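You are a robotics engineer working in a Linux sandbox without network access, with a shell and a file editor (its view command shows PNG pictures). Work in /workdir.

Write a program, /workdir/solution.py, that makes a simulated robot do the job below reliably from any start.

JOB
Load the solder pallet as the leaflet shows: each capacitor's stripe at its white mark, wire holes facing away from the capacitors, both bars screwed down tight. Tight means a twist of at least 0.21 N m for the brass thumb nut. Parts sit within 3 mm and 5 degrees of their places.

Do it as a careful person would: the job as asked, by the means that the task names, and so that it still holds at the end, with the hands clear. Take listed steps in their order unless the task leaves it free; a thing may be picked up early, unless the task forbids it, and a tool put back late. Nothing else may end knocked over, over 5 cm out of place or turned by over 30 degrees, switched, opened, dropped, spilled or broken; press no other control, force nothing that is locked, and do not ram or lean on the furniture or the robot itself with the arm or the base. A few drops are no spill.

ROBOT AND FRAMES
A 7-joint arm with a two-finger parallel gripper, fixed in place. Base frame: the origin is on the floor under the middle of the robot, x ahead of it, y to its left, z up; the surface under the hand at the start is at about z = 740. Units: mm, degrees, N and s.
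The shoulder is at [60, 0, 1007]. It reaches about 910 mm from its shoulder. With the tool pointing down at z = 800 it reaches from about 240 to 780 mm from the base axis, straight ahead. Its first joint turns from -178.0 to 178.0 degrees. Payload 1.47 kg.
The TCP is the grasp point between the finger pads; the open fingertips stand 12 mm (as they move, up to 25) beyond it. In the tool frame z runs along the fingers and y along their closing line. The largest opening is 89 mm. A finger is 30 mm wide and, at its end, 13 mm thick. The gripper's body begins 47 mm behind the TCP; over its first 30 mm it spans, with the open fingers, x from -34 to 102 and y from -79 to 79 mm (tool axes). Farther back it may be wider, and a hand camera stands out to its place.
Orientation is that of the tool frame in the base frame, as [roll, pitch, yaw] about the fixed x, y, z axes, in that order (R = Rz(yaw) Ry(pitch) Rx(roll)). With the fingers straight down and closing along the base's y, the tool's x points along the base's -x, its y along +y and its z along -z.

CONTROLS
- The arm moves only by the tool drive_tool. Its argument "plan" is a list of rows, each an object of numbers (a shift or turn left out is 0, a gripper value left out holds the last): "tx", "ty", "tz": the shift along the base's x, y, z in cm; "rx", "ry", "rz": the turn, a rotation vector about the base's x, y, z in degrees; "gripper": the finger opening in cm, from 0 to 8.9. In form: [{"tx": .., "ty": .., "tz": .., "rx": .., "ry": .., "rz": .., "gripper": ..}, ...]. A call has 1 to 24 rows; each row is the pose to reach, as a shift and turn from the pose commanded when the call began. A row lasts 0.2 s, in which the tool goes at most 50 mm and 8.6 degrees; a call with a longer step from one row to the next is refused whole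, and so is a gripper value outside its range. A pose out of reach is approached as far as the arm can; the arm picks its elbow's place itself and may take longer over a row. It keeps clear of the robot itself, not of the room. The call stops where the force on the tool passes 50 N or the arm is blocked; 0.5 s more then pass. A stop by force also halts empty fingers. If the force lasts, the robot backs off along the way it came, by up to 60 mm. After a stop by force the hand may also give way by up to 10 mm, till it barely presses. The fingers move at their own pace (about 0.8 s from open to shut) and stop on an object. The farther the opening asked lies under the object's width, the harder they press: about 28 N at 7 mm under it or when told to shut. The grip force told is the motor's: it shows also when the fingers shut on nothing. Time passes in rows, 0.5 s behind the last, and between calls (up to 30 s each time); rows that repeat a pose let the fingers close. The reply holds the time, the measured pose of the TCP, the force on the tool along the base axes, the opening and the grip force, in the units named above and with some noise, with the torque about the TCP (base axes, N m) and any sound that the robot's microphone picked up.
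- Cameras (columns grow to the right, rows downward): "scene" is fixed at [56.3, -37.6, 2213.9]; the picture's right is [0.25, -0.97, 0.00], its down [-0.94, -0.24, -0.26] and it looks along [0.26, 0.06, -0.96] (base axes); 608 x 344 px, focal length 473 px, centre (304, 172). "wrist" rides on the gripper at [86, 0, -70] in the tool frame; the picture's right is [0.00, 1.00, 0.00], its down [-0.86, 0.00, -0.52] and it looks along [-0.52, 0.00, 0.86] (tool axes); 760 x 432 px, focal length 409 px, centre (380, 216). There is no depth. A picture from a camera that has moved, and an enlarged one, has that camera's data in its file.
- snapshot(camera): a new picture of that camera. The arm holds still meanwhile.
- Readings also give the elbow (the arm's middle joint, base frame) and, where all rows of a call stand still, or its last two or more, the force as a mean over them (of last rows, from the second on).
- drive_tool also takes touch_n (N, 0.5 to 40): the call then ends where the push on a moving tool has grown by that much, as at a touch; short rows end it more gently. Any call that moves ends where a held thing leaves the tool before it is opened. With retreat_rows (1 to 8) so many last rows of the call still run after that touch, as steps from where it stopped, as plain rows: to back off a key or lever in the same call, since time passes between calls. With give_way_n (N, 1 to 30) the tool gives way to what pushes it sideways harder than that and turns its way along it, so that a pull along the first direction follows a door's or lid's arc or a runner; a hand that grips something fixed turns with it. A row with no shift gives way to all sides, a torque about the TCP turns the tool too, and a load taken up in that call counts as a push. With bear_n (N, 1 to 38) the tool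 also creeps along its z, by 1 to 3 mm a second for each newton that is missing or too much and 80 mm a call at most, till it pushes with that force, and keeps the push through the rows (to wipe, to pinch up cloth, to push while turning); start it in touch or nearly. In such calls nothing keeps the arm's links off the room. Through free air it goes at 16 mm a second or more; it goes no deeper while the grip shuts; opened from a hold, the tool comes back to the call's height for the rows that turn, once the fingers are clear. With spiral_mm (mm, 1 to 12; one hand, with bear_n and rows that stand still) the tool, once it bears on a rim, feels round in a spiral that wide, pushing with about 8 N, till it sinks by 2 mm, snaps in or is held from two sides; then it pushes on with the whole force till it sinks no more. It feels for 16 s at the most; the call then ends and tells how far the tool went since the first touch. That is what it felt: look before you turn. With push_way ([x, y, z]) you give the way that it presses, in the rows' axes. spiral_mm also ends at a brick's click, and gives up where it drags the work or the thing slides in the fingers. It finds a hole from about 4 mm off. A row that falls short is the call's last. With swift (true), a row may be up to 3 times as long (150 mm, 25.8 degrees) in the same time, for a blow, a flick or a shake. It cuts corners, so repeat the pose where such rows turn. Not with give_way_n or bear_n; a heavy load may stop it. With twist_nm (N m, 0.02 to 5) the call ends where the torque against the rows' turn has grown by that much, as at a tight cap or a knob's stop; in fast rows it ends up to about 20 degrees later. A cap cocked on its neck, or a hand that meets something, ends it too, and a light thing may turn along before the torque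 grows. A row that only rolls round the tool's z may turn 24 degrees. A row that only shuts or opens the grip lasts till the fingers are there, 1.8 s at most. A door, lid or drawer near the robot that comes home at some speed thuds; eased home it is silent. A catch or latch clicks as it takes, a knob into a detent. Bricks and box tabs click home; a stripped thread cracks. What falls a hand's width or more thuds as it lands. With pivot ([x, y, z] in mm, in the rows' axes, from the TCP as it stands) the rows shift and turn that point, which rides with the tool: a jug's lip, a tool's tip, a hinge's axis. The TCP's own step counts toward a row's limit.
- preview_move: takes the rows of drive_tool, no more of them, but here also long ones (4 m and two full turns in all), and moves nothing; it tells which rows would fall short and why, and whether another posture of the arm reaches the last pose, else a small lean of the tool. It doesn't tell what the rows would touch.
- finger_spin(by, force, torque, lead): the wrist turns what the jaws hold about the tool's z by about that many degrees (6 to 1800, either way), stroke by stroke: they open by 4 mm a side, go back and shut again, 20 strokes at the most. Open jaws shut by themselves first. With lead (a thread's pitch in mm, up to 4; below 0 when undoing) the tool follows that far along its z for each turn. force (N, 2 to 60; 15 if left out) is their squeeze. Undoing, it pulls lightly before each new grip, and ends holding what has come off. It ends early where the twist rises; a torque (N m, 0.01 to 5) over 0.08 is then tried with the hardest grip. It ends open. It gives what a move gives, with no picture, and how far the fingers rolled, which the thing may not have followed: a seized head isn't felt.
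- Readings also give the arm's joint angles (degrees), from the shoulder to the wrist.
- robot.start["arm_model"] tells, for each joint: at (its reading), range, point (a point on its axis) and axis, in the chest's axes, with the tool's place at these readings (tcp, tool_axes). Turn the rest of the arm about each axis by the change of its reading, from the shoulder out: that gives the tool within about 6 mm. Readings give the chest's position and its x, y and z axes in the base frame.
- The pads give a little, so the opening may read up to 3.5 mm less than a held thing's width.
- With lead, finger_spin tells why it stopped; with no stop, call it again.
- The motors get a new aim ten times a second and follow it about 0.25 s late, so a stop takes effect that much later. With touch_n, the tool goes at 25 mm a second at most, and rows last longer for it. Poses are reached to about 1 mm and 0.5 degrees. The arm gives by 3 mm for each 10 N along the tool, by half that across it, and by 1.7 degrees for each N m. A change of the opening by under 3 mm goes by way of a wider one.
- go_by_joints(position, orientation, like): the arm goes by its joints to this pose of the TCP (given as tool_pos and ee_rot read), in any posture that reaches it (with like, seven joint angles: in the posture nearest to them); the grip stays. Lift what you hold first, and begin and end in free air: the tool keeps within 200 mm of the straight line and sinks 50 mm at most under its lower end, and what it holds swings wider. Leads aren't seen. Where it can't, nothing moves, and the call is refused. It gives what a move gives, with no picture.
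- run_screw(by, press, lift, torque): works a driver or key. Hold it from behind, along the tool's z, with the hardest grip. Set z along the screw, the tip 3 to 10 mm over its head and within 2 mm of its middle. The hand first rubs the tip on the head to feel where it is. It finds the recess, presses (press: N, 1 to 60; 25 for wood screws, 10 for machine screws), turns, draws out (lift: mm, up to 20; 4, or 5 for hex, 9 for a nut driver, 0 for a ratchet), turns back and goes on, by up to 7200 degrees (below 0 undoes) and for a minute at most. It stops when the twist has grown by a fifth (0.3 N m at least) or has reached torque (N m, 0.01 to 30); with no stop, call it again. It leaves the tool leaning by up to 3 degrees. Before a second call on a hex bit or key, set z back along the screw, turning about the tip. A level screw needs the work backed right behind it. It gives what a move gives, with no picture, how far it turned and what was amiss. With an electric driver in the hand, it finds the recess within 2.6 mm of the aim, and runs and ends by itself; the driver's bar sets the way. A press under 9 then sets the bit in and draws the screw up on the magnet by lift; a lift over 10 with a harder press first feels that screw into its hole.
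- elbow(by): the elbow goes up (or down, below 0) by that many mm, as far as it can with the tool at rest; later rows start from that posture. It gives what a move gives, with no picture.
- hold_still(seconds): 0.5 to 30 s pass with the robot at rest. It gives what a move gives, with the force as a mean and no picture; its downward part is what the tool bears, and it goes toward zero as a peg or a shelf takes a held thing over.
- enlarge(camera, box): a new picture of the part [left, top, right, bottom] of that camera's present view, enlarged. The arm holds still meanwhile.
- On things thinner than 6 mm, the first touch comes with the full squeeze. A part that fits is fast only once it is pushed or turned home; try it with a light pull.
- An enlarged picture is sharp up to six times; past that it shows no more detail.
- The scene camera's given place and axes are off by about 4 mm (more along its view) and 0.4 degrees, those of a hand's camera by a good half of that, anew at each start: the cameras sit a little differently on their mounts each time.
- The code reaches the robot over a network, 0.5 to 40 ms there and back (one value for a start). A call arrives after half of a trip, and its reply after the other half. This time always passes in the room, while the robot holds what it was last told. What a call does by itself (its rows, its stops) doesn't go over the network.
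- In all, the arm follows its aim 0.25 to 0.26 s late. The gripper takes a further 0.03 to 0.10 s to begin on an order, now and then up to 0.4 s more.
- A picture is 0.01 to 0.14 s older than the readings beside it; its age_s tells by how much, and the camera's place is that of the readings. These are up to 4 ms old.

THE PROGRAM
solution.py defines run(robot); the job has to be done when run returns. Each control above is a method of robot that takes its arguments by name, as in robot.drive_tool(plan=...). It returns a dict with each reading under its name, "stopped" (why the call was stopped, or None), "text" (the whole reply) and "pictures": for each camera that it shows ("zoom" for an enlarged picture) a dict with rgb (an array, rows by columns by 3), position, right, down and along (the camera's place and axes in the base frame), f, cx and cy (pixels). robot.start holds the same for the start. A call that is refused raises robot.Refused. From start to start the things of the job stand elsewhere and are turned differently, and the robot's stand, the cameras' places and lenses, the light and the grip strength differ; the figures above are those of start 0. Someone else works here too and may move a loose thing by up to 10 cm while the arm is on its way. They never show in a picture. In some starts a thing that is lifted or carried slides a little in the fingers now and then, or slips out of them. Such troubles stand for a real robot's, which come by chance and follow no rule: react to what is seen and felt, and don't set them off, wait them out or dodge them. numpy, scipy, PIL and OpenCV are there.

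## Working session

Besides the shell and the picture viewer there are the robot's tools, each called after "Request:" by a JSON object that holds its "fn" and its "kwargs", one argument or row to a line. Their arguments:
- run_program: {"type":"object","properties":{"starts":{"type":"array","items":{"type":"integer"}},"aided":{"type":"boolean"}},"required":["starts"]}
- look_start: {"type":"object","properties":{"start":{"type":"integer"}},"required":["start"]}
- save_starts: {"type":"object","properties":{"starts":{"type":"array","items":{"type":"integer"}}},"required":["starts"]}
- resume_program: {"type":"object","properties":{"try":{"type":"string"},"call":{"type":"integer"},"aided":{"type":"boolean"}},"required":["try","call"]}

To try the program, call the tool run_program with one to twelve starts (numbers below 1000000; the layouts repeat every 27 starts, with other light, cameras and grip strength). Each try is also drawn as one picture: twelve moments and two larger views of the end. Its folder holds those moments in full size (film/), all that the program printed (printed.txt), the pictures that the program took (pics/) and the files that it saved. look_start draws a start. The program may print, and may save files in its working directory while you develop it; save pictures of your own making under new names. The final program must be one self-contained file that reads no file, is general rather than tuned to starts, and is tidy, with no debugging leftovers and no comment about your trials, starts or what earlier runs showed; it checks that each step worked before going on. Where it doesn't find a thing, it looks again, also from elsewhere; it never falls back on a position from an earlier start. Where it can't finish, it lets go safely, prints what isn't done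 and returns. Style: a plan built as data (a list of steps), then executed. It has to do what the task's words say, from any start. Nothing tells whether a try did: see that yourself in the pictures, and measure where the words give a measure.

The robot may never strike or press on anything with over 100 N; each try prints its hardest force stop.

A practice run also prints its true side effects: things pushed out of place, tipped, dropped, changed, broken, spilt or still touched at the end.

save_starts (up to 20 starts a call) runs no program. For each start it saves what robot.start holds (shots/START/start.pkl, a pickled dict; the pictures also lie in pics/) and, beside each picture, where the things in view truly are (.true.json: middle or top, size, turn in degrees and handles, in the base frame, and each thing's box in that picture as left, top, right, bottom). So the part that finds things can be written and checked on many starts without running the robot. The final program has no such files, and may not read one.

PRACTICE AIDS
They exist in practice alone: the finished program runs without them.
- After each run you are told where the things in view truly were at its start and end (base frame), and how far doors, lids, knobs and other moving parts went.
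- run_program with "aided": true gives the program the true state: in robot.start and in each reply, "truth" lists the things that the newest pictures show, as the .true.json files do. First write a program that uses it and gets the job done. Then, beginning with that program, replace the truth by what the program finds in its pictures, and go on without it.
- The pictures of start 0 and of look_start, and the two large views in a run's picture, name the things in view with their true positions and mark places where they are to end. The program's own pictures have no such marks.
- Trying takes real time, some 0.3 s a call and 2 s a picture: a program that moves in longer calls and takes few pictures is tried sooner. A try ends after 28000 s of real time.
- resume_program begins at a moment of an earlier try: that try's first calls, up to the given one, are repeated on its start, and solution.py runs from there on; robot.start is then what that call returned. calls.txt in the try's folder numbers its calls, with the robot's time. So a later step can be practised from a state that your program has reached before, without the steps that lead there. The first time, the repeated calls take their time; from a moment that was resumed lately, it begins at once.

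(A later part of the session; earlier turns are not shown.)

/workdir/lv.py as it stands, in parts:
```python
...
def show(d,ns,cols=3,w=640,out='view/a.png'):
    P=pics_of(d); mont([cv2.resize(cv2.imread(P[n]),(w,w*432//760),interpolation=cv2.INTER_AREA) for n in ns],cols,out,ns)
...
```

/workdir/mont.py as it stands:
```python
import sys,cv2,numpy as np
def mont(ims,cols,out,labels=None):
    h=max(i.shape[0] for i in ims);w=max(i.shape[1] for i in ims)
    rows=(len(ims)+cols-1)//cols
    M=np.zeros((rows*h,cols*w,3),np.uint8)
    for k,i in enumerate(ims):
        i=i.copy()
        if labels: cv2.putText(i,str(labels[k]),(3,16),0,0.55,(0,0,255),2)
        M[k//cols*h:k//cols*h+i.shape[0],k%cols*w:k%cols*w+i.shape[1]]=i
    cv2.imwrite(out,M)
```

```bash
cd /workdir; sed -n 250,450p src/40_work.py; cat src/50_plan.py; cat rl.py lv.py
```

```text
    def check_hold(self):
        """Sees whether the part has slid or turned between the pads, and notes where it is now."""
        thing, pose, width = self.hold
        if not self.holds():
            raise Trouble(f"the {thing.kind.name} has slipped out")
        shape = thing.kind.shape
        picture = self.eye.look_closely(carry(self.arm.tool @ pose, shape.vertices), 10)
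        tool, old = picture.tool, picture.tool @ pose

        def fitted(start, reach):
            found = refine(shape, start, [picture], (3, 0.2, 3, 0, 8, 0), tool[:3, :3], reach)
            return score_of(shape, found, [picture]), found

        before, best = score_of(shape, old, [picture]), fitted(old, 1.5)
        if best[0] < max(SURE, 0.8 * thing.score):
            pivot = carry(tool, (0, 0, 15))
            starts = [shift(*tool[:3, :3] @ (x, 0, z)) @ turned_about(old, pivot, angle * tool[:3, 1])
                      for x, z, angle in product((-5, 0, 5), (0, 4, 8), (-20, -8, 0, 8, 20))]
            best = best_of([best, *(fitted(start, 3) for start in starts)])
        moved = abs(picture.project(carry(best[1], shape.vertices)) - picture.project(carry(old, shape.vertices))).max() / picture.scale(old[:3, 3])
        log("  hold", before, best[0], moved, (inverse(tool) @ best[1] - pose)[:3, 3], turn_between(old, best[1]) @ tool[:3, :3])  # debug
        if moved > 0.6 and best[0] > before + 0.08:
            self.hold = Hold(thing, inverse(tool) @ best[1], width)
            log("  SLID")  # debug
        if best[0] < 0.2:
            raise Trouble(f"the {thing.kind.name} is not as it should be in the fingers")

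    def let_go(self):
        """Opens the fingers and draws back to where the part can be seen."""
        thing, pose, width = self.hold
        thing.pose, thing.studied, thing.missed, self.hold = self.arm.tool @ pose, False, [], None
        self.arm.set_gap(width + SPARE_OPENING)
        tool = self.arm.tool
        self.arm.move(shift(*unit(UP - tool[:3, 1] * tool[2, 1]) * HOVER) @ tool, step=20)

    def set_down(self, goal):
        thing = self.hold.thing
        self.travel(shift(z=40) @ goal @ inverse(self.hold.pose))
        self.check_hold()
        tool = goal @ inverse(self.hold.pose)
        self.arm.move(shift(z=14) @ tool)
        self.arm.feel(-22 * UP, 4)
        if self.arm.tool[2, 3] > tool[2, 3] + 8:
            raise Trouble(f"the spot for the {thing.kind.name} is not free")
        self.let_go()
        rest = min(thing.kind.rests, key=lambda rest: norm(rest[2] - goal[2] * [1, 1, 1, 0]))
        thing.pose = resting(thing.kind.shape, rest, bearing((goal @ inverse(rest))[:3, 0]), thing.middle * [1, 1, 0] + TABLE_Z * UP)

    def put_aside(self):
        """Leaves the held part on a free spot, as upright as it can."""
        thing, pose, width = self.hold
        room, kind = Room(self.scene.heights(without=thing)), thing.kind
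        for rest in kind.rests:
            for move in moves_to_table(self.scene, room, kind, [rest], [Grasp(inverse(pose), width, 0)], np.zeros(1))[:40:8]:
                try:
                    return self.set_down(move.goal)
                except Trouble:
                    if not self.holds():
                        return None
        raise Trouble(f"there is no free spot for the {kind.name}")

    def recover(self, point, thorough):
        """After a mishap: frees the hand and looks at how things stand."""
        if self.holds():
            self.put_aside()
        if self.hold:
            point = self.arm.tool[:3, 3]
            self.scene.things.remove(self.hold.thing)
            self.hold = None
        self.look_around(point)
        if thorough:
            self.scene.update(self.overview())

    # ------------------------------------------------------------ putting parts in their places

    def carrier_of(self, place):
        """The shape and pose of what the place is on."""
        return (BOARDS.shape, place.carrier.thing.pose) if place.carrier else (PALLET, self.scene.fixtures[PALLET])

    def seats_of(self, place):
        """The poses in which a part is right in its place."""
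        seat = self.carrier_of(place)[1] @ shift(*place.offset)
        return [seat @ turn("z", angle) for angle in range(0, 360, 30 if place.kind is NUTS else place.kind.period or 360)]

    def sight_carrier(self, place, without):
        """Measures the board or pallet anew from here, so that the camera's errors cancel."""
        shape, pose = self.carrier_of(place)
        others = [body for body in self.scene.bodies(self.arm.tool[:3, 3], without) if body[1] is not pose and body[0] is not PALLET]
        if self.hold:
            others.append((self.hold.thing.kind.shape, self.arm.tool @ self.hold.pose))
        picture = self.eye.look()
        seen = refine(shape, pose, [picture], (1.5, 1.5, 0, 0, 0, 0.7), reach=1.8, others=others)
        edges = agreement(shape, seen, [picture], others)[0]
        log("  carrier", edges, (seen - pose)[:2, 3], turn_between(pose, seen)[2])  # debug
        if edges > 0.3 and place.carrier:
            place.carrier.thing.pose = seen
        elif edges > 0.3:
            self.scene.fixtures[PALLET] = seen

    def insert(self, place, seat):
        """Lowers the held part into its place, feeling for the bottom."""
        arm, thing = self.arm, self.hold.thing
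        for attempt in range(6):
            tool = seat @ inverse(self.hold.pose)
            if attempt == 0:
                self.travel(shift(z=place.rim + 14) @ tool)
            else:
                arm.move(shift(z=tool[2, 3] + place.rim + 8 - arm.tool[2, 3]) @ arm.tool)
            self.check_hold()
            self.sight_carrier(place, thing)
            seat = min(self.seats_of(place), key=lambda other: norm(other - seat))
            tool = seat @ inverse(self.hold.pose)
            if 180 - lean_of(tool) > 12:
                raise Trouble(f"the {thing.kind.name} has turned in the fingers")
            arm.move(shift(z=place.rim + 1.5) @ tool)
            arm.settle(shift(z=place.rim + 1.5) @ tool)

            def height():
                return (arm.tool @ self.hold.pose)[2, 3] - seat[2, 3]

            arm.feel(-(height() + 4) * UP, 5, 1.0)
            for force in (8, 12):
                if 0.7 < height() < place.rim - 0.8:
                    arm.feel(-(height() + 5) * UP, force, 1.0)
            if attempt >= 2 and abs(height() - place.rim) < 2:
                arm.drive([arm.tool] * 3, bear_n=9, spiral_mm=3)
            log("  insert", attempt, "height", height(), (arm.tool - tool)[:2, 3], turn_between(tool, arm.tool))  # debug
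            if height() < 1.3 and self.holds():
                self.let_go()
                thing.pose = seat
                return
        raise Trouble(f"the {thing.kind.name} does not go into its place")

    def sits_in(self, thing, place):
        seat = min(self.seats_of(place), key=lambda seat: norm(turn_between(seat, thing.pose)))
        miss, twist = thing.pose[:3, 3] - seat[:3, 3], turn_between(seat, thing.pose) * [1, 1, place.kind is not NUTS]
        log("  sits", place.name, miss, twist)  # debug
        return norm(miss) < 2.2 and norm(twist) < 3.2

    def fill(self, place):
        """Puts a part into its place and sees that it is there, whatever comes between."""
        thing, mishaps, upset = None, 0, None
        for _ in range(14):
            try:
                if upset is not None:
                    self.recover(upset, mishaps % 3 == 0)
                    thing = upset = None
                if thing not in self.scene.things:
                    thing = self.choose(place.kind)
                self.hover_over(thing, self.seats_of(place))
                self.examine(thing)
                if not self.sits_in(thing, place):
                    seats = self.seats_of(place)
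                    move = self.plan(thing, seats)
                    self.take(thing, move.grasp)
                    if not any(move.goal is seat for seat in seats):
                        self.set_down(move.goal)
                        continue
                    self.insert(place, move.goal)
                    self.examine(thing)
                if self.sits_in(thing, place):
                    thing.seated, place.thing = True, thing
                    return
            except Trouble as trouble:
                log("TROUBLE", trouble)  # debug
                if thing is None and mishaps > 2:
                    raise
                mishaps, upset = mishaps + 1, self.arm.tool[:3, 3] if thing is None else thing.middle
                if thing is not None:
                    thing.failures += 1
        raise Trouble(f"no {place.kind.name} could be put there")

    def tighten(self, place):
        """Turns a thumb nut down till it is tight, and sees that it stands on its bar."""
        thing, arm = place.thing, self.arm
        tool = tool_pose(thing.pose[:3, 3] + (7 + fingertip(27.4)) * UP, azimuth(thing.pose))
        self.take(thing, Grasp(inverse(thing.pose) @ tool, 27.4, 0), lift=False)
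        self.hold = None
        for _ in range(6):
            reply = arm.call("finger_spin", by=1080, force=15, torque=TIGHTENING_NM, lead=THREAD_PITCH)
            if "torque asked for" in (reply["stopped"] or ""):
                break
        else:
            raise Trouble("the thumb nut does not come tight")
        arm.move(shift(z=HOVER) @ arm.tool, step=20)
        thing.pose = shift(z=-THREAD_START) @ thing.pose
        self.examine(thing)

    def withdraw(self):
        if self.holds():
            self.put_aside()
        self.hold = None
        self.travel(tool_pose((380, 0, TABLE_Z + 260), 0), 89)


# ---------------------------------------------------------------- the plan

Step = namedtuple("Step", "words action arguments")


def make_plan():
    """The steps in the leaflet's order."""
    names = ("far left", "far right", "near left", "near right")
    boards = [Place(f"the {name} pocket", BOARDS, None, (x, y, PLATE), 3.7) for name, (x, y) in zip(names, POCKETS)]
    relays = (BLUE_RELAYS, BLUE_RELAYS, BLACK_RELAYS, BLACK_RELAYS)
    parts = [Place(f"its seat on the {name} board", kind, board, (*seat, BOARD), rim)
             for kinds, seat, rim in ((relays, RELAY_SEAT, 6.9), ([CAPACITORS] * 4, CAPACITOR_SEAT, 6.6), ([TERMINALS] * 4, TERMINAL_SEAT, 6.0))
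             for name, kind, board in zip(names, kinds, boards)]
    rows = list(zip(("left", "right"), POST_ROWS))
    bars = [Place(f"the {side} posts", BARS, None, (x, 0, POST), STUD - POST) for side, x in rows]
    nuts = [Place(f"the {side} stud", NUTS, None, (x, 0, POST + BAR + THREAD_START), STUD - POST - BAR - THREAD_START) for side, x in rows]

    def filling(place):
        return Step(f"put a {place.kind.name} on {place.name}", Work.fill, (place,))

    return [Step("find the pallet", Work.find_pallet, ()),
            Step("find the parts", Work.survey, ()),
            *map(filling, boards + parts + bars),
            *(step for nut in nuts for step in (filling(nut), Step(f"screw down the nut on {nut.name}", Work.tighten, (nut,)))),
            Step("take the hand away", Work.withdraw, ())]


def run(robot):
    work, steps = Work(robot), make_plan()
    try:
        while steps:
            log("STEP", steps[0].words, "cpu", _time.process_time())  # debug
            steps[0].action(work, *steps[0].arguments)
            steps.pop(0)
    except Trouble as trouble:
        print(f"Stopped: {trouble}.")
        print("Not done: " + "; ".join(step.words for step in steps[:4]) + ".")
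        try:
            work.withdraw()
        except Trouble as trouble:
            print(f"The hand is not clear: {trouble}.")
# rl.py RUN [start..]: summary of the logs of a run
import sys,glob,re
run=sys.argv[1]
for d in sorted(glob.glob(f'runs/{run}_start*'),key=lambda d:int(d.split('start')[1])):
    s=d.split('start')[1]
    if len(sys.argv)>2 and s not in sys.argv[2:]: continue
    try: L=open(d+'/log.txt').read().splitlines()
    except Exception: print(s,'no log'); continue
    steps=[l for l in L if l.startswith('STEP')]; calls=[l for l in L if l.startswith('   #')]
    ins=[int(l.split()[1]) for l in L if l.startswith('  insert')]
    print(f'== {s}: steps {len(steps)} last "{steps[-1][5:]}" calls {len(calls)} retries {sum(i>0 for i in ins)} slid {sum("SLID" in l for l in L)} study {sum(l.startswith("  study") for l in L)}')
    n=0;st=''
    for i,l in enumerate(L):
        if l.startswith('   #'): n=l.split()[0]
        if l.startswith('STEP'): st=l[5:].split(' cpu')[0].replace('put a ','').replace('its seat on the ','')
        if l.startswith('TROUBLE') or 'SLID' in l: print('    ',i+1,n,st,'|',l[:150].strip())
# helpers to load the pictures of a run by call number
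from lib import *
import re
def pics_of(d):
    fs=sorted(glob.glob(f'{d}/pics/*.png'),key=lambda f:int(f.split('/')[-1].split('_')[0]))[2:]
    ns=[int(l.split()[0][1:]) for l in open(d+'/log.txt') if l.startswith('   #') and (' snapshot ' in l or ' enlarge ' in l)]
    return dict(zip(ns,fs))
def show(d,ns,cols=3,w=640,out='view/a.png'):
    P=pics_of(d); mont([cv2.resize(cv2.imread(P[n]),(w,w*432//760),interpolation=cv2.INTER_AREA) for n in ns],cols,out,ns)
if __name__=='__main__':
    d=f'runs/{sys.argv[1]}_start{sys.argv[2]}'; ns=[int(a) for a in sys.argv[3:]]
    if not ns: print(list(pics_of(d)))
    else: show(d,ns,3 if len(ns)!=4 else 2,560 if len(ns)>2 else 760)
```

```bash
cd /workdir; python rl.py 017; grep -n "STEP" runs/017_start0/log.txt | tail -8; grep -n "carrier" runs/017_start0/log.txt | cut -c1-100 | tail -22
```

```text
== 0: steps 23 last "put a thumb nut on the right stud cpu 72.97" calls 876 retries 16 slid 5 study 3
     843 #556 thumb nut on the right stud | SLID
     858 #567 thumb nut on the right stud | SLID
     873 #578 thumb nut on the right stud | SLID
     918 #609 thumb nut on the right stud | SLID
     921 #610 thumb nut on the right stud | TROUBLE the thumb nut has turned in the fingers
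     1111 #751 thumb nut on the right stud | SLID
     1143 #775 thumb nut on the right stud | TROUBLE the thumb nut is not where it was seen
     1156 #784 thumb nut on the right stud | TROUBLE there is no way to take the thumb nut
     1180 #805 thumb nut on the right stud | TROUBLE there is no way to take the thumb nut
     1190 #812 thumb nut on the right stud | TROUBLE there is no way to take the thumb nut
     1200 #819 thumb nut on the right stud | TROUBLE there is no way to take the thumb nut
     1224 #840 thumb nut on the right stud | TROUBLE there is no way to take the thumb nut
     1234 #847 thumb nut on the right stud | TROUBLE there is no way to take the thumb nut
     1244 #854 thumb nut on the right stud | TROUBLE there is no way to take the thumb nut
     1268 #875 thumb nut on the right stud | TROUBLE there is no way to take the thumb nut
541:STEP put a terminal block on its seat on the far right board cpu 56.82
585:STEP put a terminal block on its seat on the near left board cpu 58.44
620:STEP put a terminal block on its seat on the near right board cpu 60.13
658:STEP put a bar on the left posts cpu 62.11
692:STEP put a bar on the right posts cpu 64.33
726:STEP put a thumb nut on the left stud cpu 66.86
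773:STEP screw down the nut on the left stud cpu 72.29
787:STEP put a thumb nut on the right stud cpu 72.97
642:  carrier 0.84 [-0.33  0.33] -0.19
678:  carrier 0.00 [0.09 0.53] -0.04
709:  carrier 0.00 [0.26 0.32] -0.06
746:  carrier 0.79 [0.23 0.59] -0.03
757:  carrier 0.79 [-0.03 -0.08] 0.01
806:  carrier 0.73 [-0.07 -0.27] 0.08
821:  carrier 0.40 [-0.92 -0.94] 0.48
832:  carrier 0.42 [-0.4  -0.66] 0.07
845:  carrier 0.37 [-1.5  -0.09] -0.15
860:  carrier 0.33 [-0.64  0.56] 0.24
875:  carrier 0.33 [0.12 0.12] 0.17
906:  carrier 0.33 [-0.09  0.23] -0.05
920:  carrier 0.33 [-0.04  0.5 ] -0.21
954:  carrier 0.41 [-1.47  0.4 ] -0.16
967:  carrier 0.44 [-0.46  0.52] -0.27
976:  carrier 0.44 [-0.24  0.61] -0.00
1039:  carrier 0.37 [-1.04 -0.  ] 0.26
1052:  carrier 0.36 [-0.01 -0.04] -0.03
1065:  carrier 0.37 [0.08 0.06] 0.14
1097:  carrier 0.41 [0.17 0.1 ] -0.23
1113:  carrier 0.40 [ 0.13 -0.04] -0.03
1126:  carrier 0.40 [ 0.04 -0.13] -0.10
```

```bash
cd /workdir; sed -n 726,850p runs/017_start0/log.txt | cut -c1-260
```

```text
STEP put a thumb nut on the left stud cpu 66.86
  move 0.00 27.40 (315.5 119.0 772.1 | -0.0 lean 0.0) -> (477.0 126.4 832.4 | 120.0 lean 0.0)
   #473 771.50 drive_tool 10  (315.3 119.2 833.2 | -0.3 lean 0.1) gap 59.60 F [0.4, 0.5, 0.4] q [ 10 -25  17 164  11  40  17]   
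   #474 None enlarge 0  (315.3 119.2 833.2 | -0.3 lean 0.1) gap 59.60 F None q [0]   
  examine thumb nut 0.79 (314.8 118.6 740.0 | 0.0 lean 0.0) free 0.01 (315.1 118.6 740.2 | 0.0 lean 0.7)
  sits the left stud [-162.26   -7.78  -60.3 ] [-0.  0. -0.]
  move 0.00 27.40 (314.8 118.6 772.1 | 0.0 lean 0.0) -> (477.0 126.4 832.4 | 120.0 lean 0.0)
   #475 776.30 drive_tool 8  (313.5 120.0 787.4 | 0.2 lean 0.1) gap 35.80 F [0.2, -0.4, 0.7] q [ 10 -15  18 167  10  28  18]   
   #476 777.50 drive_tool 3  (316.2 118.6 786.4 | 0.2 lean 0.1) gap 35.80 F [-0.8, -0.5, -0.3] q [  9 -14  18 166  10  27  18]   
   #477 778.60 drive_tool 3  (315.1 118.3 787.6 | 0.2 lean 0.1) gap 35.80 F [0.3, 0.6, 0.3] q [  9 -14  18 167  10  28  18]   
   #478 779.90 drive_tool 4 {'touch_n': 6} (316.2 117.2 773.0 | 0.2 lean 0.1) gap 35.80 F [-0.5, -0.6, -0.6] q [  8 -10  18 167   8  23  18]   
   #479 781.80 drive_tool 2  (315.7 118.1 773.2 | 0.2 lean 0.1) gap 27.30 F [1.3, 0.6, 0.0] q [  8 -10  19 167   8  24  19]   
   #480 None enlarge 0  (315.7 118.1 773.2 | 0.2 lean 0.1) gap 27.30 F None q [0]   
  in hand 0.92 [-0.54 -0.02 -0.22] [-0. -0. -0.]
   #481 783.00 drive_tool 3  (315.9 117.6 780.6 | 0.2 lean 0.2) gap 27.30 F [-0.7, 0.5, -0.9] q [  9 -12  18 167   9  26  18]   
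   #482 788.40 drive_tool 24  (476.1 127.9 853.9 | 120.5 lean 0.1) gap 27.30 F [-0.3, -0.1, -0.3] q [  17    3    0  134    0   43 -104]   
   #483 789.20 drive_tool 1  (476.2 127.9 854.0 | 120.4 lean 0.1) gap 27.30 F [-0.4, 0.2, -0.6] q [  17    3    0  134    0   43 -104]   
   #484 None enlarge 0  (476.2 127.9 854.0 | 120.4 lean 0.1) gap 27.30 F None q [0]   
  hold 0.86 0.87 0.13 [ 0.48 -0.02 -0.39] [-0.    0.33  0.  ]
   #485 None snapshot 0  (476.2 127.9 854.0 | 120.4 lean 0.1) gap 27.30 F None q [0]   
  carrier 0.79 [0.23 0.59] -0.03
   #486 791.00 drive_tool 4  (475.8 127.6 841.1 | 120.4 lean 0.1) gap 27.30 F [-0.2, -0.2, -0.6] q [  16    4    0  134    0   41 -104]   
   #487 792.10 drive_tool 3  (476.7 127.9 841.9 | 120.4 lean 0.1) gap 27.30 F [0.1, -0.5, -0.9] q [  16    5    0  134    0   41 -104]   
   #488 794.10 drive_tool 13 {'touch_n': 5} (477.4 128.2 839.3 | 120.5 lean 0.1) gap 27.30 F [0.5, 0.0, 0.9] q [  16    5    1  134    0   41 -103] stopped in row 7: the force on the tool changed by as much as was asked; the commanded pose now lies on the row'
   #489 795.60 drive_tool 12 {'touch_n': 8} (477.1 128.1 839.1 | 120.4 lean 0.1) gap 27.30 F [-1.5, 0.0, -0.2] q [  16    5    1  134    0   41 -104] stopped in row 5: the force on the tool changed by as much as was asked; the commanded pose now lies on the ro
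   #490 797.50 drive_tool 11 {'touch_n': 12} (477.5 128.1 838.9 | 120.4 lean 0.4) gap 27.30 F [-1.6, 0.2, 0.3] q [  16    5    1  134    0   41 -103] stopped in row 7: the force on the tool changed by as much as was asked; the commanded pose now lies on the ro
  insert 0 height 5.62 [ 0.91 -0.12] [-0.17  0.43  0.17]
   #491 798.80 drive_tool 4  (477.7 129.7 848.3 | 120.4 lean 0.1) gap 27.30 F [0.4, -0.2, 0.4] q [  16    4    1  134    0   42 -103]   
   #492 None enlarge 0  (477.7 129.7 848.3 | 120.4 lean 0.1) gap 27.30 F None q [0]   
  hold 0.86 0.88 0.19 [ 0.52  0.01 -0.51] [ 0.    0.56 -0.  ]
   #493 None snapshot 0  (477.7 129.7 848.3 | 120.4 lean 0.1) gap 27.30 F None q [0]   
  carrier 0.79 [-0.03 -0.08] 0.01
   #494 800.70 drive_tool 4  (476.4 127.4 841.7 | 119.9 lean 0.1) gap 27.30 F [-0.1, 0.0, -0.7] q [  16    4    1  134    0   41 -103]   
   #495 801.90 drive_tool 3  (476.0 128.3 841.6 | 119.9 lean 0.1) gap 27.30 F [-0.1, 0.3, 0.0] q [  16    4    1  134    0   41 -103]   
   #496 803.00 drive_tool 3  (477.4 127.6 841.1 | 119.9 lean 0.1) gap 27.30 F [-0.5, -0.3, -1.0] q [  16    5    1  134    0   41 -103]   
   #497 804.10 drive_tool 3  (477.3 128.7 841.9 | 119.9 lean 0.1) gap 27.30 F [0.0, -0.2, -0.5] q [  16    5    1  134    0   41 -103]   
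   #498 805.30 drive_tool 3  (476.4 128.5 841.9 | 119.9 lean 0.1) gap 27.30 F [0.6, 0.0, -0.4] q [  16    4    1  134    0   41 -103]   
   #499 806.40 drive_tool 3  (476.5 127.3 841.7 | 119.9 lean 0.1) gap 27.30 F [-0.3, 1.0, -0.6] q [  16    4    1  134    0   41 -103]   
   #500 808.80 drive_tool 13 {'touch_n': 5} (476.1 127.6 834.1 | 119.9 lean 0.2) gap 27.30 F [1.2, -0.4, 0.0] q [  16    5    1  135    0   40 -103] stopped in row 9: the force on the tool changed by as much as was asked; the commanded pose now lies on the row
   #501 810.40 drive_tool 6 {'touch_n': 8} (476.2 127.6 834.1 | 119.9 lean 0.1) gap 27.30 F [-0.3, 0.4, 0.2] q [  16    5    1  135    0   40 -103] stopped in row 5: the force on the tool changed by as much as was asked; the commanded pose now lies on the row'
   #502 812.20 drive_tool 6 {'touch_n': 12} (476.2 127.6 834.1 | 119.9 lean 0.1) gap 27.30 F [-0.1, 0.5, 0.7] q [  16    5    1  135    0   40 -103] stopped in row 6: the force on the tool changed by as much as was asked; the commanded pose now lies on the row
  insert 1 height 0.82 [-0.35 -0.54] [-0.01 -0.05 -0.34]
   #503 813.30 drive_tool 2  (476.2 127.6 834.1 | 119.9 lean 0.1) gap 35.40 F [0.1, -0.4, -0.5] q [  16    5    1  135    0   40 -103]   
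   #504 815.10 drive_tool 6  (474.4 128.2 895.3 | 119.9 lean 0.1) gap 35.40 F [0.3, -0.1, 0.3] q [  16   -2    1  131    0   50 -103]   
   #505 None enlarge 0  (474.4 128.2 895.3 | 119.9 lean 0.1) gap 35.40 F None q [0]   
  examine thumb nut 0.81 (477.3 125.9 800.3 | 120.0 lean 0.0) free 0.01 (476.8 126.9 801.9 | 120.0 lean 0.5)
  sits the left stud [-0.03 -0.97  0.  ] [-0. -0.  0.]
STEP screw down the nut on the left stud cpu 72.29
   #506 820.40 drive_tool 21  (479.2 124.4 847.1 | 16.8 lean 0.0) gap 35.40 F [-1.5, 0.2, -0.6] q [ 15   4   2 134   0  42   0]   
   #507 821.50 drive_tool 3  (476.6 125.5 848.0 | 16.8 lean 0.0) gap 35.40 F [-0.2, 0.1, -0.2] q [ 15   4   2 134   0  42   0]   
   #508 822.60 drive_tool 3  (477.8 126.0 847.1 | 16.8 lean 0.0) gap 35.40 F [0.6, -0.6, -0.3] q [ 15   4   2 134   0  42   0]   
   #509 823.90 drive_tool 4 {'touch_n': 6} (477.8 126.8 831.1 | 16.8 lean 0.0) gap 35.40 F [-0.4, -0.3, 0.6] q [ 15   6   2 134   0  40   0]   
   #510 825.60 drive_tool 2  (477.7 127.2 831.3 | 16.9 lean 0.1) gap 28.10 F [-0.3, 3.0, -0.7] q [ 15   6   2 134   0  40   0]   
   #511 None enlarge 0  (477.7 127.2 831.3 | 16.9 lean 0.1) gap 28.10 F None q [0]   
  in hand 0.82 [-1.77 -0.02 -0.14] [-0.  0. -0.]
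   #512 886.90 finger_spin 0 {'by': 1080, 'force': 15, 'torque': 0.3, 'lead': 1.0} (476.4 127.3 828.8 | -133.5 lean 0.8) gap 42.00 F [1.1, 0.4, -1.2] q [ 19   6  -2 135  -1  38 151]   clock: 886.9; tool_pos: [476.4, 127.3, 828.8]; ee_rot: [-179.2, 0.0, -133.5]
   #513 946.30 finger_spin 0 {'by': 1080, 'force': 15, 'torque': 0.3, 'lead': 1.0} (476.5 126.7 826.3 | -134.0 lean 0.2) gap 42.00 F [-0.3, 0.2, 0.3] q [ 18   6  -1 135   0  39 151]   clock: 946.3; tool_pos: [476.5, 126.7, 826.3]; ee_rot: [-179.9, -0.2, -134.0
   #514 979.70 finger_spin 0 {'by': 1080, 'force': 15, 'torque': 0.3, 'lead': 1.0} (476.4 126.8 826.5 | 27.9 lean 0.4) gap 42.20 F [-0.7, 0.2, -0.4] q [  8   6   9 135  -2  38  -9] the twist at the wrist rose to the torque asked for  clock: 979.7; tool_pos: [4
   #515 981.60 drive_tool 7  (475.9 127.1 886.6 | 27.9 lean 0.4) gap 42.20 F [-1.2, 0.4, -0.4] q [  8  -1   9 132   0  48 -11]   
   #516 None enlarge 0  (475.9 127.1 886.6 | 27.9 lean 0.4) gap 42.20 F None q [0]   
  examine thumb nut 0.78 (476.1 126.6 794.6 | 120.0 lean 0.0) free 0.02 (476.7 126.9 795.8 | 120.0 lean 0.3)
STEP put a thumb nut on the right stud cpu 72.97
  move 0.33 27.40 (688.8 147.3 772.1 | 90.0 lean 0.0) -> (477.3 -10.8 832.4 | -150.0 lean 0.0)
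   #517 987.60 drive_tool 14  (690.7 146.3 830.8 | 89.9 lean 0.1) gap 59.30 F [0.1, -0.8, 0.1] q [  4  44  14  78 -11  60 -71]   
   #518 None enlarge 0  (690.7 146.3 830.8 | 89.9 lean 0.1) gap 59.30 F None q [0]   
  examine thumb nut 0.77 (688.6 146.9 740.0 | 0.0 lean 0.0) free 0.00 (688.6 147.1 740.0 | -0.0 lean 0.7)
  sits the right stud [211.34 157.74 -60.3 ] [-0.  0. -0.]
  move 0.00 27.40 (688.6 146.9 772.1 | 90.0 lean 0.0) -> (477.3 -10.8 832.4 | -150.0 lean 0.0)
   #519 992.30 drive_tool 8  (688.4 148.1 788.3 | 89.8 lean 0.1) gap 35.50 F [0.1, 0.0, 0.1] q [  4  47  13  80 -12  55 -70]   
   #520 993.40 drive_tool 3  (688.7 146.8 787.3 | 89.8 lean 0.1) gap 35.50 F [0.2, -0.2, 0.8] q [  4  47  13  80 -12  55 -70]   
   #521 994.70 drive_tool 4 {'touch_n': 6} (687.9 146.8 772.3 | 89.9 lean 0.2) gap 35.50 F [0.0, 0.4, -0.3] q [  4  48  13  80 -12  53 -70]   
   #522 996.40 drive_tool 2  (688.0 146.9 772.4 | 89.8 lean 0.2) gap 27.00 F [-0.8, 0.2, 0.1] q [  4  48  13  80 -12  53 -70]   
   #523 None enlarge 0  (688.0 146.9 772.4 | 89.8 lean 0.2) gap 27.00 F None q [0]   
  in hand 0.92 [-0.16 -0.1  -0.11] [ 0. -0.  0.]
   #524 997.60 drive_tool 3  (687.2 146.5 779.9 | 89.8 lean 0.1) gap 27.00 F [-0.5, 0.6, -0.8] q [  4  47  13  80 -12  54 -70]   
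   #525 1003.00 drive_tool 24  (548.9 43.0 845.1 | -67.5 lean 0.1) gap 27.00 F [-1.2, 0.3, -1.1] q [ 18  14 -13 122   4  45  69]   
   #526 1006.40 drive_tool 14  (476.6 -10.9 854.3 | -149.8 lean 0.3) gap 27.00 F [-0.5, -0.7, -0.4] q [ 20   0 -22 137   0  43 149]   
   #527 None enlarge 0  (476.6 -10.9 854.3 | -149.8 lean 0.3) gap 27.00 F None q [0]   
  hold 0.94 0.94 0.10 [ 0.43  0.01 -0.44] [-0.    0.31  0.  ]
   #528 None snapshot 0  (476.6 -10.9 854.3 | -149.8 lean 0.3) gap 27.00 F None q [0]   
  carrier 0.73 [-0.07 -0.27] 0.08
   #529 1008.40 drive_tool 4  (476.1 -10.4 840.9 | -150.3 lean 0.4) gap 27.00 F [-0.5, -0.2, -0.2] q [ 20   1 -22 138   1  40 148]   
   #530 1009.50 drive_tool 3  (478.2 -11.4 840.8 | -150.3 lean 0.4) gap 27.00 F [-0.4, 0.0, -0.5] q [ 20   2 -22 138   2  40 147]   
   #531 1010.60 drive_tool 3  (477.8 -10.3 840.5 | -150.3 lean 0.4) gap 27.00 F [0.8, -0.6, -1.5] q [ 20   2 -22 138   2  40 147]   
   #532 1011.80 drive_tool 3  (476.8 -11.6 841.3 | -150.3 lean 0.4) gap 27.00 F [-0.4, 0.4, -0.6] q [ 20   2 -22 138   2  40 147]   
   #533 1012.90 drive_tool 3  (477.7 -10.3 841.0 | -150.3 lean 0.4) gap 27.00 F [0.3, -0.1, 0.1] q [ 20   2 -22 138   2  40 148]   
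   #534 1014.00 drive_tool 3  (477.0 -11.6 840.8 | -150.3 lean 0.4) gap 27.00 F [0.6, 0.0, -0.6] q [ 20   2 -22 138   2  40 147]   
   #535 1016.40 drive_tool 13 {'touch_n': 5} (477.3 -10.9 833.9 | -150.3 lean 0.4) gap 27.00 F [-0.5, -0.1, 0.2] q [ 20   3 -21 138   2  39 147] stopped in row 9: the force on the tool changed by as much as was asked; the commanded pose now lies on the row's l
   #536 1018.10 drive_tool 7 {'touch_n': 8} (477.3 -10.9 833.9 | -150.2 lean 0.4) gap 27.00 F [-0.2, 0.5, -0.3] q [ 20   3 -21 138   2  39 147] stopped in row 5: the force on the tool changed by as much as was asked; the commanded pose now lies on the row's li
   #537 1020.00 drive_tool 7 {'touch_n': 12} (477.3 -10.9 833.9 | -150.3 lean 0.4) gap 27.00 F [-0.4, 1.0, 0.2] q [ 20   3 -21 138   2  39 147] stopped in row 7: the force on the tool changed by as much as was asked; the commanded pose now lies on the row's li
  insert 0 height 1.31 [0.13 0.14] [ 0.29 -0.01 -0.23]
   #538 1021.30 drive_tool 4  (476.9 -11.2 846.2 | -150.3 lean 0.4) gap 27.00 F [-0.2, -0.3, -1.0] q [ 20   1 -21 138   1  41 148]   
   #539 None enlarge 0  (476.9 -11.2 846.2 | -150.3 lean 0.4) gap 27.00 F None q [0]   
  hold 0.80 0.95 0.40 [0.35 0.04 0.16] [ 0.    0.31 -0.  ]
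   #540 None snapshot 0  (476.9 -11.2 846.2 | -150.3 lean 0.4) gap 27.00 F None q [0]   
  carrier 0.40 [-0.92 -0.94] 0.48
   #541 1023.20 drive_tool 4  (477.6 -11.9 841.6 | -149.8 lean 0.4) gap 27.00 F [-1.1, 0.0, -0.3] q [ 20   2 -21 138   2  40 147]   
   #542 1024.30 drive_tool 3  (475.9 -12.1 841.4 | -149.8 lean 0.4) gap 27.00 F [0.7, -0.5, -2.0] q [ 20   1 -21 138   1  40 147]   
   #543 1025.50 drive_tool 3  (476.0 -12.1 841.3 | -149.8 lean 0.4) gap 27.00 F [0.0, 0.0, -0.4] q [ 20   1 -21 138   1  40 147]   
   #544 1026.60 drive_tool 3  (476.8 -12.0 840.6 | -149.8 lean 0.4) gap 27.00 F [0.1, -1.1, -1.7] q [ 20   2 -21 138   2  40 147]   
   #545 1027.90 drive_tool 13 {'touch_n': 5} (477.1 -12.9 840.2 | -149.8 lean 0.4) gap 27.00 F [-1.0, 0.2, 0.6] q [ 20   2 -21 138   2  40 147] stopped in row 4: the force on the tool changed by as much as was asked; the commanded pose now lies on the row's li
  insert 1 height 7.61 [ 0.59 -0.92] [ 0.29 -0.01 -0.21]
   #546 1029.20 drive_tool 4  (476.7 -12.7 847.4 | -149.8 lean 0.4) gap 27.00 F [-0.3, 0.1, -1.0] q [ 20   1 -21 138   1  41 147]   
   #547 None enlarge 0  (476.7 -12.7 847.4 | -149.8 lean 0.4) gap 27.00 F None q [0]   
  hold 0.82 0.95 0.41 [0.41 0.04 0.11] [ 0.    0.42 -0.  ]
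   #548 None snapshot 0  (476.7 -12.7 847.4 | -149.8 lean 0.4) gap 27.00 F None q [0]   
  carrier 0.42 [-0.4  -0.66] 0.07
   #549 1031.10 drive_tool 4  (475.9 -12.4 841.3 | -149.3 lean 0.3) gap 27.00 F [-0.1, -0.3, -0.3] q [ 20   1 -21 139   1  40 147]   
   #550 1032.20 drive_tool 3  (475.9 -12.4 841.3 | -149.3 lean 0.3) gap 27.00 F [0.0, 0.0, -0.3] q [ 20   1 -21 139   1  40 147]   
   #551 1033.30 drive_tool 3  (476.8 -13.3 841.0 | -149.3 lean 0.3) gap 27.00 F [-0.4, -0.2, -0.8] q [ 20   1 -21 138   1  40 147]   
   #552 1034.50 drive_tool 3  (476.4 -12.6 840.8 | -149.3 lean 0.3) gap 27.00 F [0.1, -0.4, 0.2] q [ 20   1 -21 138   1  40 147]   
   #553 1035.60 drive_tool 13 {'touch_n': 5} (476.7 -12.6 840.3 | -149.3 lean 0.3) gap 27.00 F [-0.2, 0.6, 0.4] q [ 20   2 -21 138   1  40 147] stopped in row 3: the force on the tool changed by as much as was asked; the commanded pose now lies on the row's li
   #554 1039.90 drive_tool 3 {'bear_n': 9, 'spiral_mm': 3} (473.3 -11.2 834.5 | -149.3 lean 0.4) gap 27.00 F [0.4, -0.6, 0.5] q [ 20   2 -21 139   0  39 148] stopped in row 3: it sank and bears again, or is held from two sides; the commanded pose is now the me
  insert 2 height 1.91 [-2.85  1.44] [-0.48  0.11  0.22]
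   #555 1041.20 drive_tool 4  (473.1 -11.3 847.4 | -149.3 lean 0.4) gap 27.00 F [0.9, 0.1, -0.8] q [ 20   0 -21 139  -1  41 148]   
   #556 None enlarge 0  (473.1 -11.3 847.4 | -149.3 lean 0.4) gap 27.00 F None q [0]   
  hold 0.44 0.95 0.90 [0.13 0.01 0.8 ] [ 0.   -0.34  0.  ]
  SLID
   #557 None snapshot 0  (473.1 -11.3 847.4 | -149.3 lean 0.4) gap 27.00 F None q [0]   
  carrier 0.37 [-1.5  -0.09] -0.15
   #558 1043.30 drive_tool 4  (475.3 -12.7 841.7 | -149.8 lean 0.1) gap 27.00 F [0.8, 0.4, 0.0] q [ 19   1 -21 138   1  41 148]   
   #559 1044.40 drive_tool 3  (474.3 -13.1 841.5 | -149.8 lean 0.1) gap 27.00 F [0.4, -0.6, -1.1] q [ 19   1 -21 139   1  40 148]   
   #560 1045.50 drive_tool 3  (474.9 -11.7 842.2 | -149.8 lean 0.1) gap 27.00 F [-0.6, 0.4, -0.4] q [ 19   1 -21 138   1  41 148]   
   #561 1046.70 drive_tool 3  (475.2 -13.1 842.0 | -149.8 lean 0.1) gap 27.00 F [0.3, -1.4, -0.7] q [ 19   1 -21 138   1  41 148]   
   #562 1047.80 drive_tool 3  (475.2 -13.1 842.0 | -149.8 lean 0.1) gap 27.00 F [0.1, -0.2, -0.6] q [ 19   1 -21 138   1  41 148]   
```

```bash
cd /workdir; export OMP_NUM_THREADS=1 OPENBLAS_NUM_THREADS=1; python - <<'E'
from lv import *
show('runs/017_start0',[528,540,548,557],2,760)
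E
sed -n 535,540p <(grep "^   #" runs/017_start0/log.txt) | cut -c1-700; grep -n "^5[34][0-9]" runs/017_start0/calls.txt | sed -n 5,12p | cut -c1-400
```

```text
   #535 1016.40 drive_tool 13 {'touch_n': 5} (477.3 -10.9 833.9 | -150.3 lean 0.4) gap 27.00 F [-0.5, -0.1, 0.2] q [ 20   3 -21 138   2  39 147] stopped in row 9: the force on the tool changed by as much as was asked; the commanded pose now lies on the row's line, as far along as the tool got  
   #536 1018.10 drive_tool 7 {'touch_n': 8} (477.3 -10.9 833.9 | -150.2 lean 0.4) gap 27.00 F [-0.2, 0.5, -0.3] q [ 20   3 -21 138   2  39 147] stopped in row 5: the force on the tool changed by as much as was asked; the commanded pose now lies on the row's line, as far along as the tool got  
   #537 1020.00 drive_tool 7 {'touch_n': 12} (477.3 -10.9 833.9 | -150.3 lean 0.4) gap 27.00 F [-0.4, 1.0, 0.2] q [ 20   3 -21 138   2  39 147] stopped in row 7: the force on the tool changed by as much as was asked; the commanded pose now lies on the row's line, as far along as the tool got  
   #538 1021.30 drive_tool 4  (476.9 -11.2 846.2 | -150.3 lean 0.4) gap 27.00 F [-0.2, -0.3, -1.0] q [ 20   1 -21 138   1  41 148]   
   #539 None enlarge 0  (476.9 -11.2 846.2 | -150.3 lean 0.4) gap 27.00 F None q [0]   
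   #540 None snapshot 0  (476.9 -11.2 846.2 | -150.3 lean 0.4) gap 27.00 F None q [0]   
534:534 1014.0 s drive_tool
535:535 1016.4 s drive_tool
536:536 1018.1 s drive_tool
537:537 1020.0 s drive_tool
538:538 1021.3 s drive_tool
539:539 1021.3 s enlarge
540:540 1021.4 s snapshot
541:541 1023.2 s drive_tool
```

View /workdir/view/a.png

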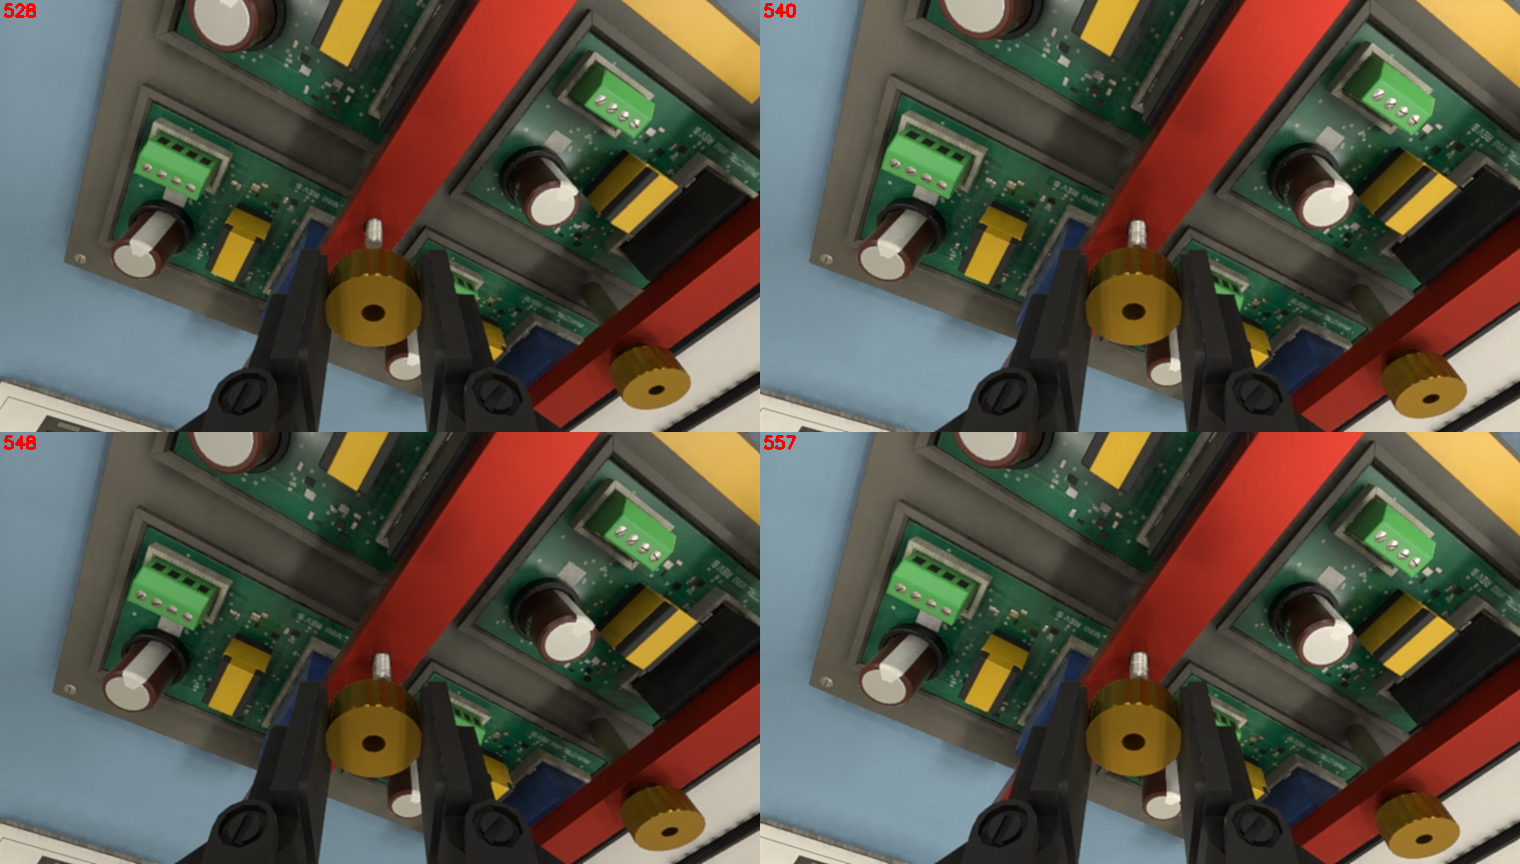

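```bash
cd /workdir; export OMP_NUM_THREADS=1 OPENBLAS_NUM_THREADS=1; cat lib.py; grep "^mount" runs/017_start0/log.txt; ls runs/017_start0 | head -20; sed -n 1,3p runs/017_start0/calls.txt; cat runs/017_start0/pics/$(ls runs/017_start0/pics | grep json | sed -n 30p)
```

```text
import numpy as np,cv2,json,glob,sys,time
__name__,_n='__offline__',__name__
for f in sorted(glob.glob('src/*.py')): exec(compile(open(f).read(),f,'exec'))
__name__=_n
from mont import mont
MOUNT=np.eye(4); MOUNT[:3,:3]=np.array([[0,1,0],[-.855,0,-.518],[-.518,0,.855]]).T; MOUNT[:3,3]=[85.5,0,-70]
def load(f,X=np.eye(4),gap=88.5,grey=None):
    d=json.load(open(f[:-4]+'.json')); d['rgb']=cv2.imread(f)[:,:,::-1]
    p=Picture(d,np.eye(4),gap); p.camera=p.told@X; p.name=f
    p.tool=p.told@inverse(MOUNT)
    if grey is not None: p.grey=grey
    return p
def draw(p,items,k=1,crop=None,r=14):
    im=cv2.imread(p.name) if hasattr(p,'name') else p.rgb[:,:,::-1].astype(np.uint8)
    im=cv2.resize(im,None,fx=k,fy=k,interpolation=cv2.INTER_CUBIC); al=[np.zeros((0,2))]
    for sh,T in items:
        P,_=p.edges_of(sh,T); uv=(p.project(P)+.5)*k-.5; al.append(uv)
        for u,v in uv: cv2.circle(im,(int(u*16),int(v*16)),r,(255,0,255),-1,cv2.LINE_AA,4)
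    if crop and len(np.vstack(al)):
        al=np.vstack(al); a=np.maximum(al.min(0)-crop,0).astype(int); b=(al.max(0)+crop).astype(int); im=im[a[1]:b[1],a[0]:b[0]]
    return im
def truth(s): return json.load(open(f'shots/{s%27}/pics/000_scene.true.json'))['things']
STARTS=(0,1,3,6,7,15,17,22,24,37,40,48)
def files(s,kind='wrist',run='009'): return sorted(glob.glob(f'runs/{run}_start{s}/pics/*{kind}.png'))
mount [ 0.63 -0.56 -0.61] [1.78 2.45 1.79] [-0.05  0.02 -0.05] (477.3 20.0 740.0 | -90.0 lean 0.0) [0.3358004650648393, 0.8322466692750145, 0.25268328799827156, 0.19169708217476242, 0.13284460929846126, 0.17783363375515085, 0.2071370174064765, 0.19249270304736524]
calls.txt
film
film.png
log.txt
pics
printed.txt
solution.py
1 5.5 s drive_tool
2 7.2 s drive_tool
3 7.2 s snapshot
{"position": [420.7, 171.2, 918.5], "right": [1.0, -0.0001, 0.002], "down": [-0.0011, -0.855, 0.5185], "along": [0.0017, -0.5185, -0.855], "f": 562.8, "cx": 383.0, "cy": 297.5, "age_s": 0.024}
```

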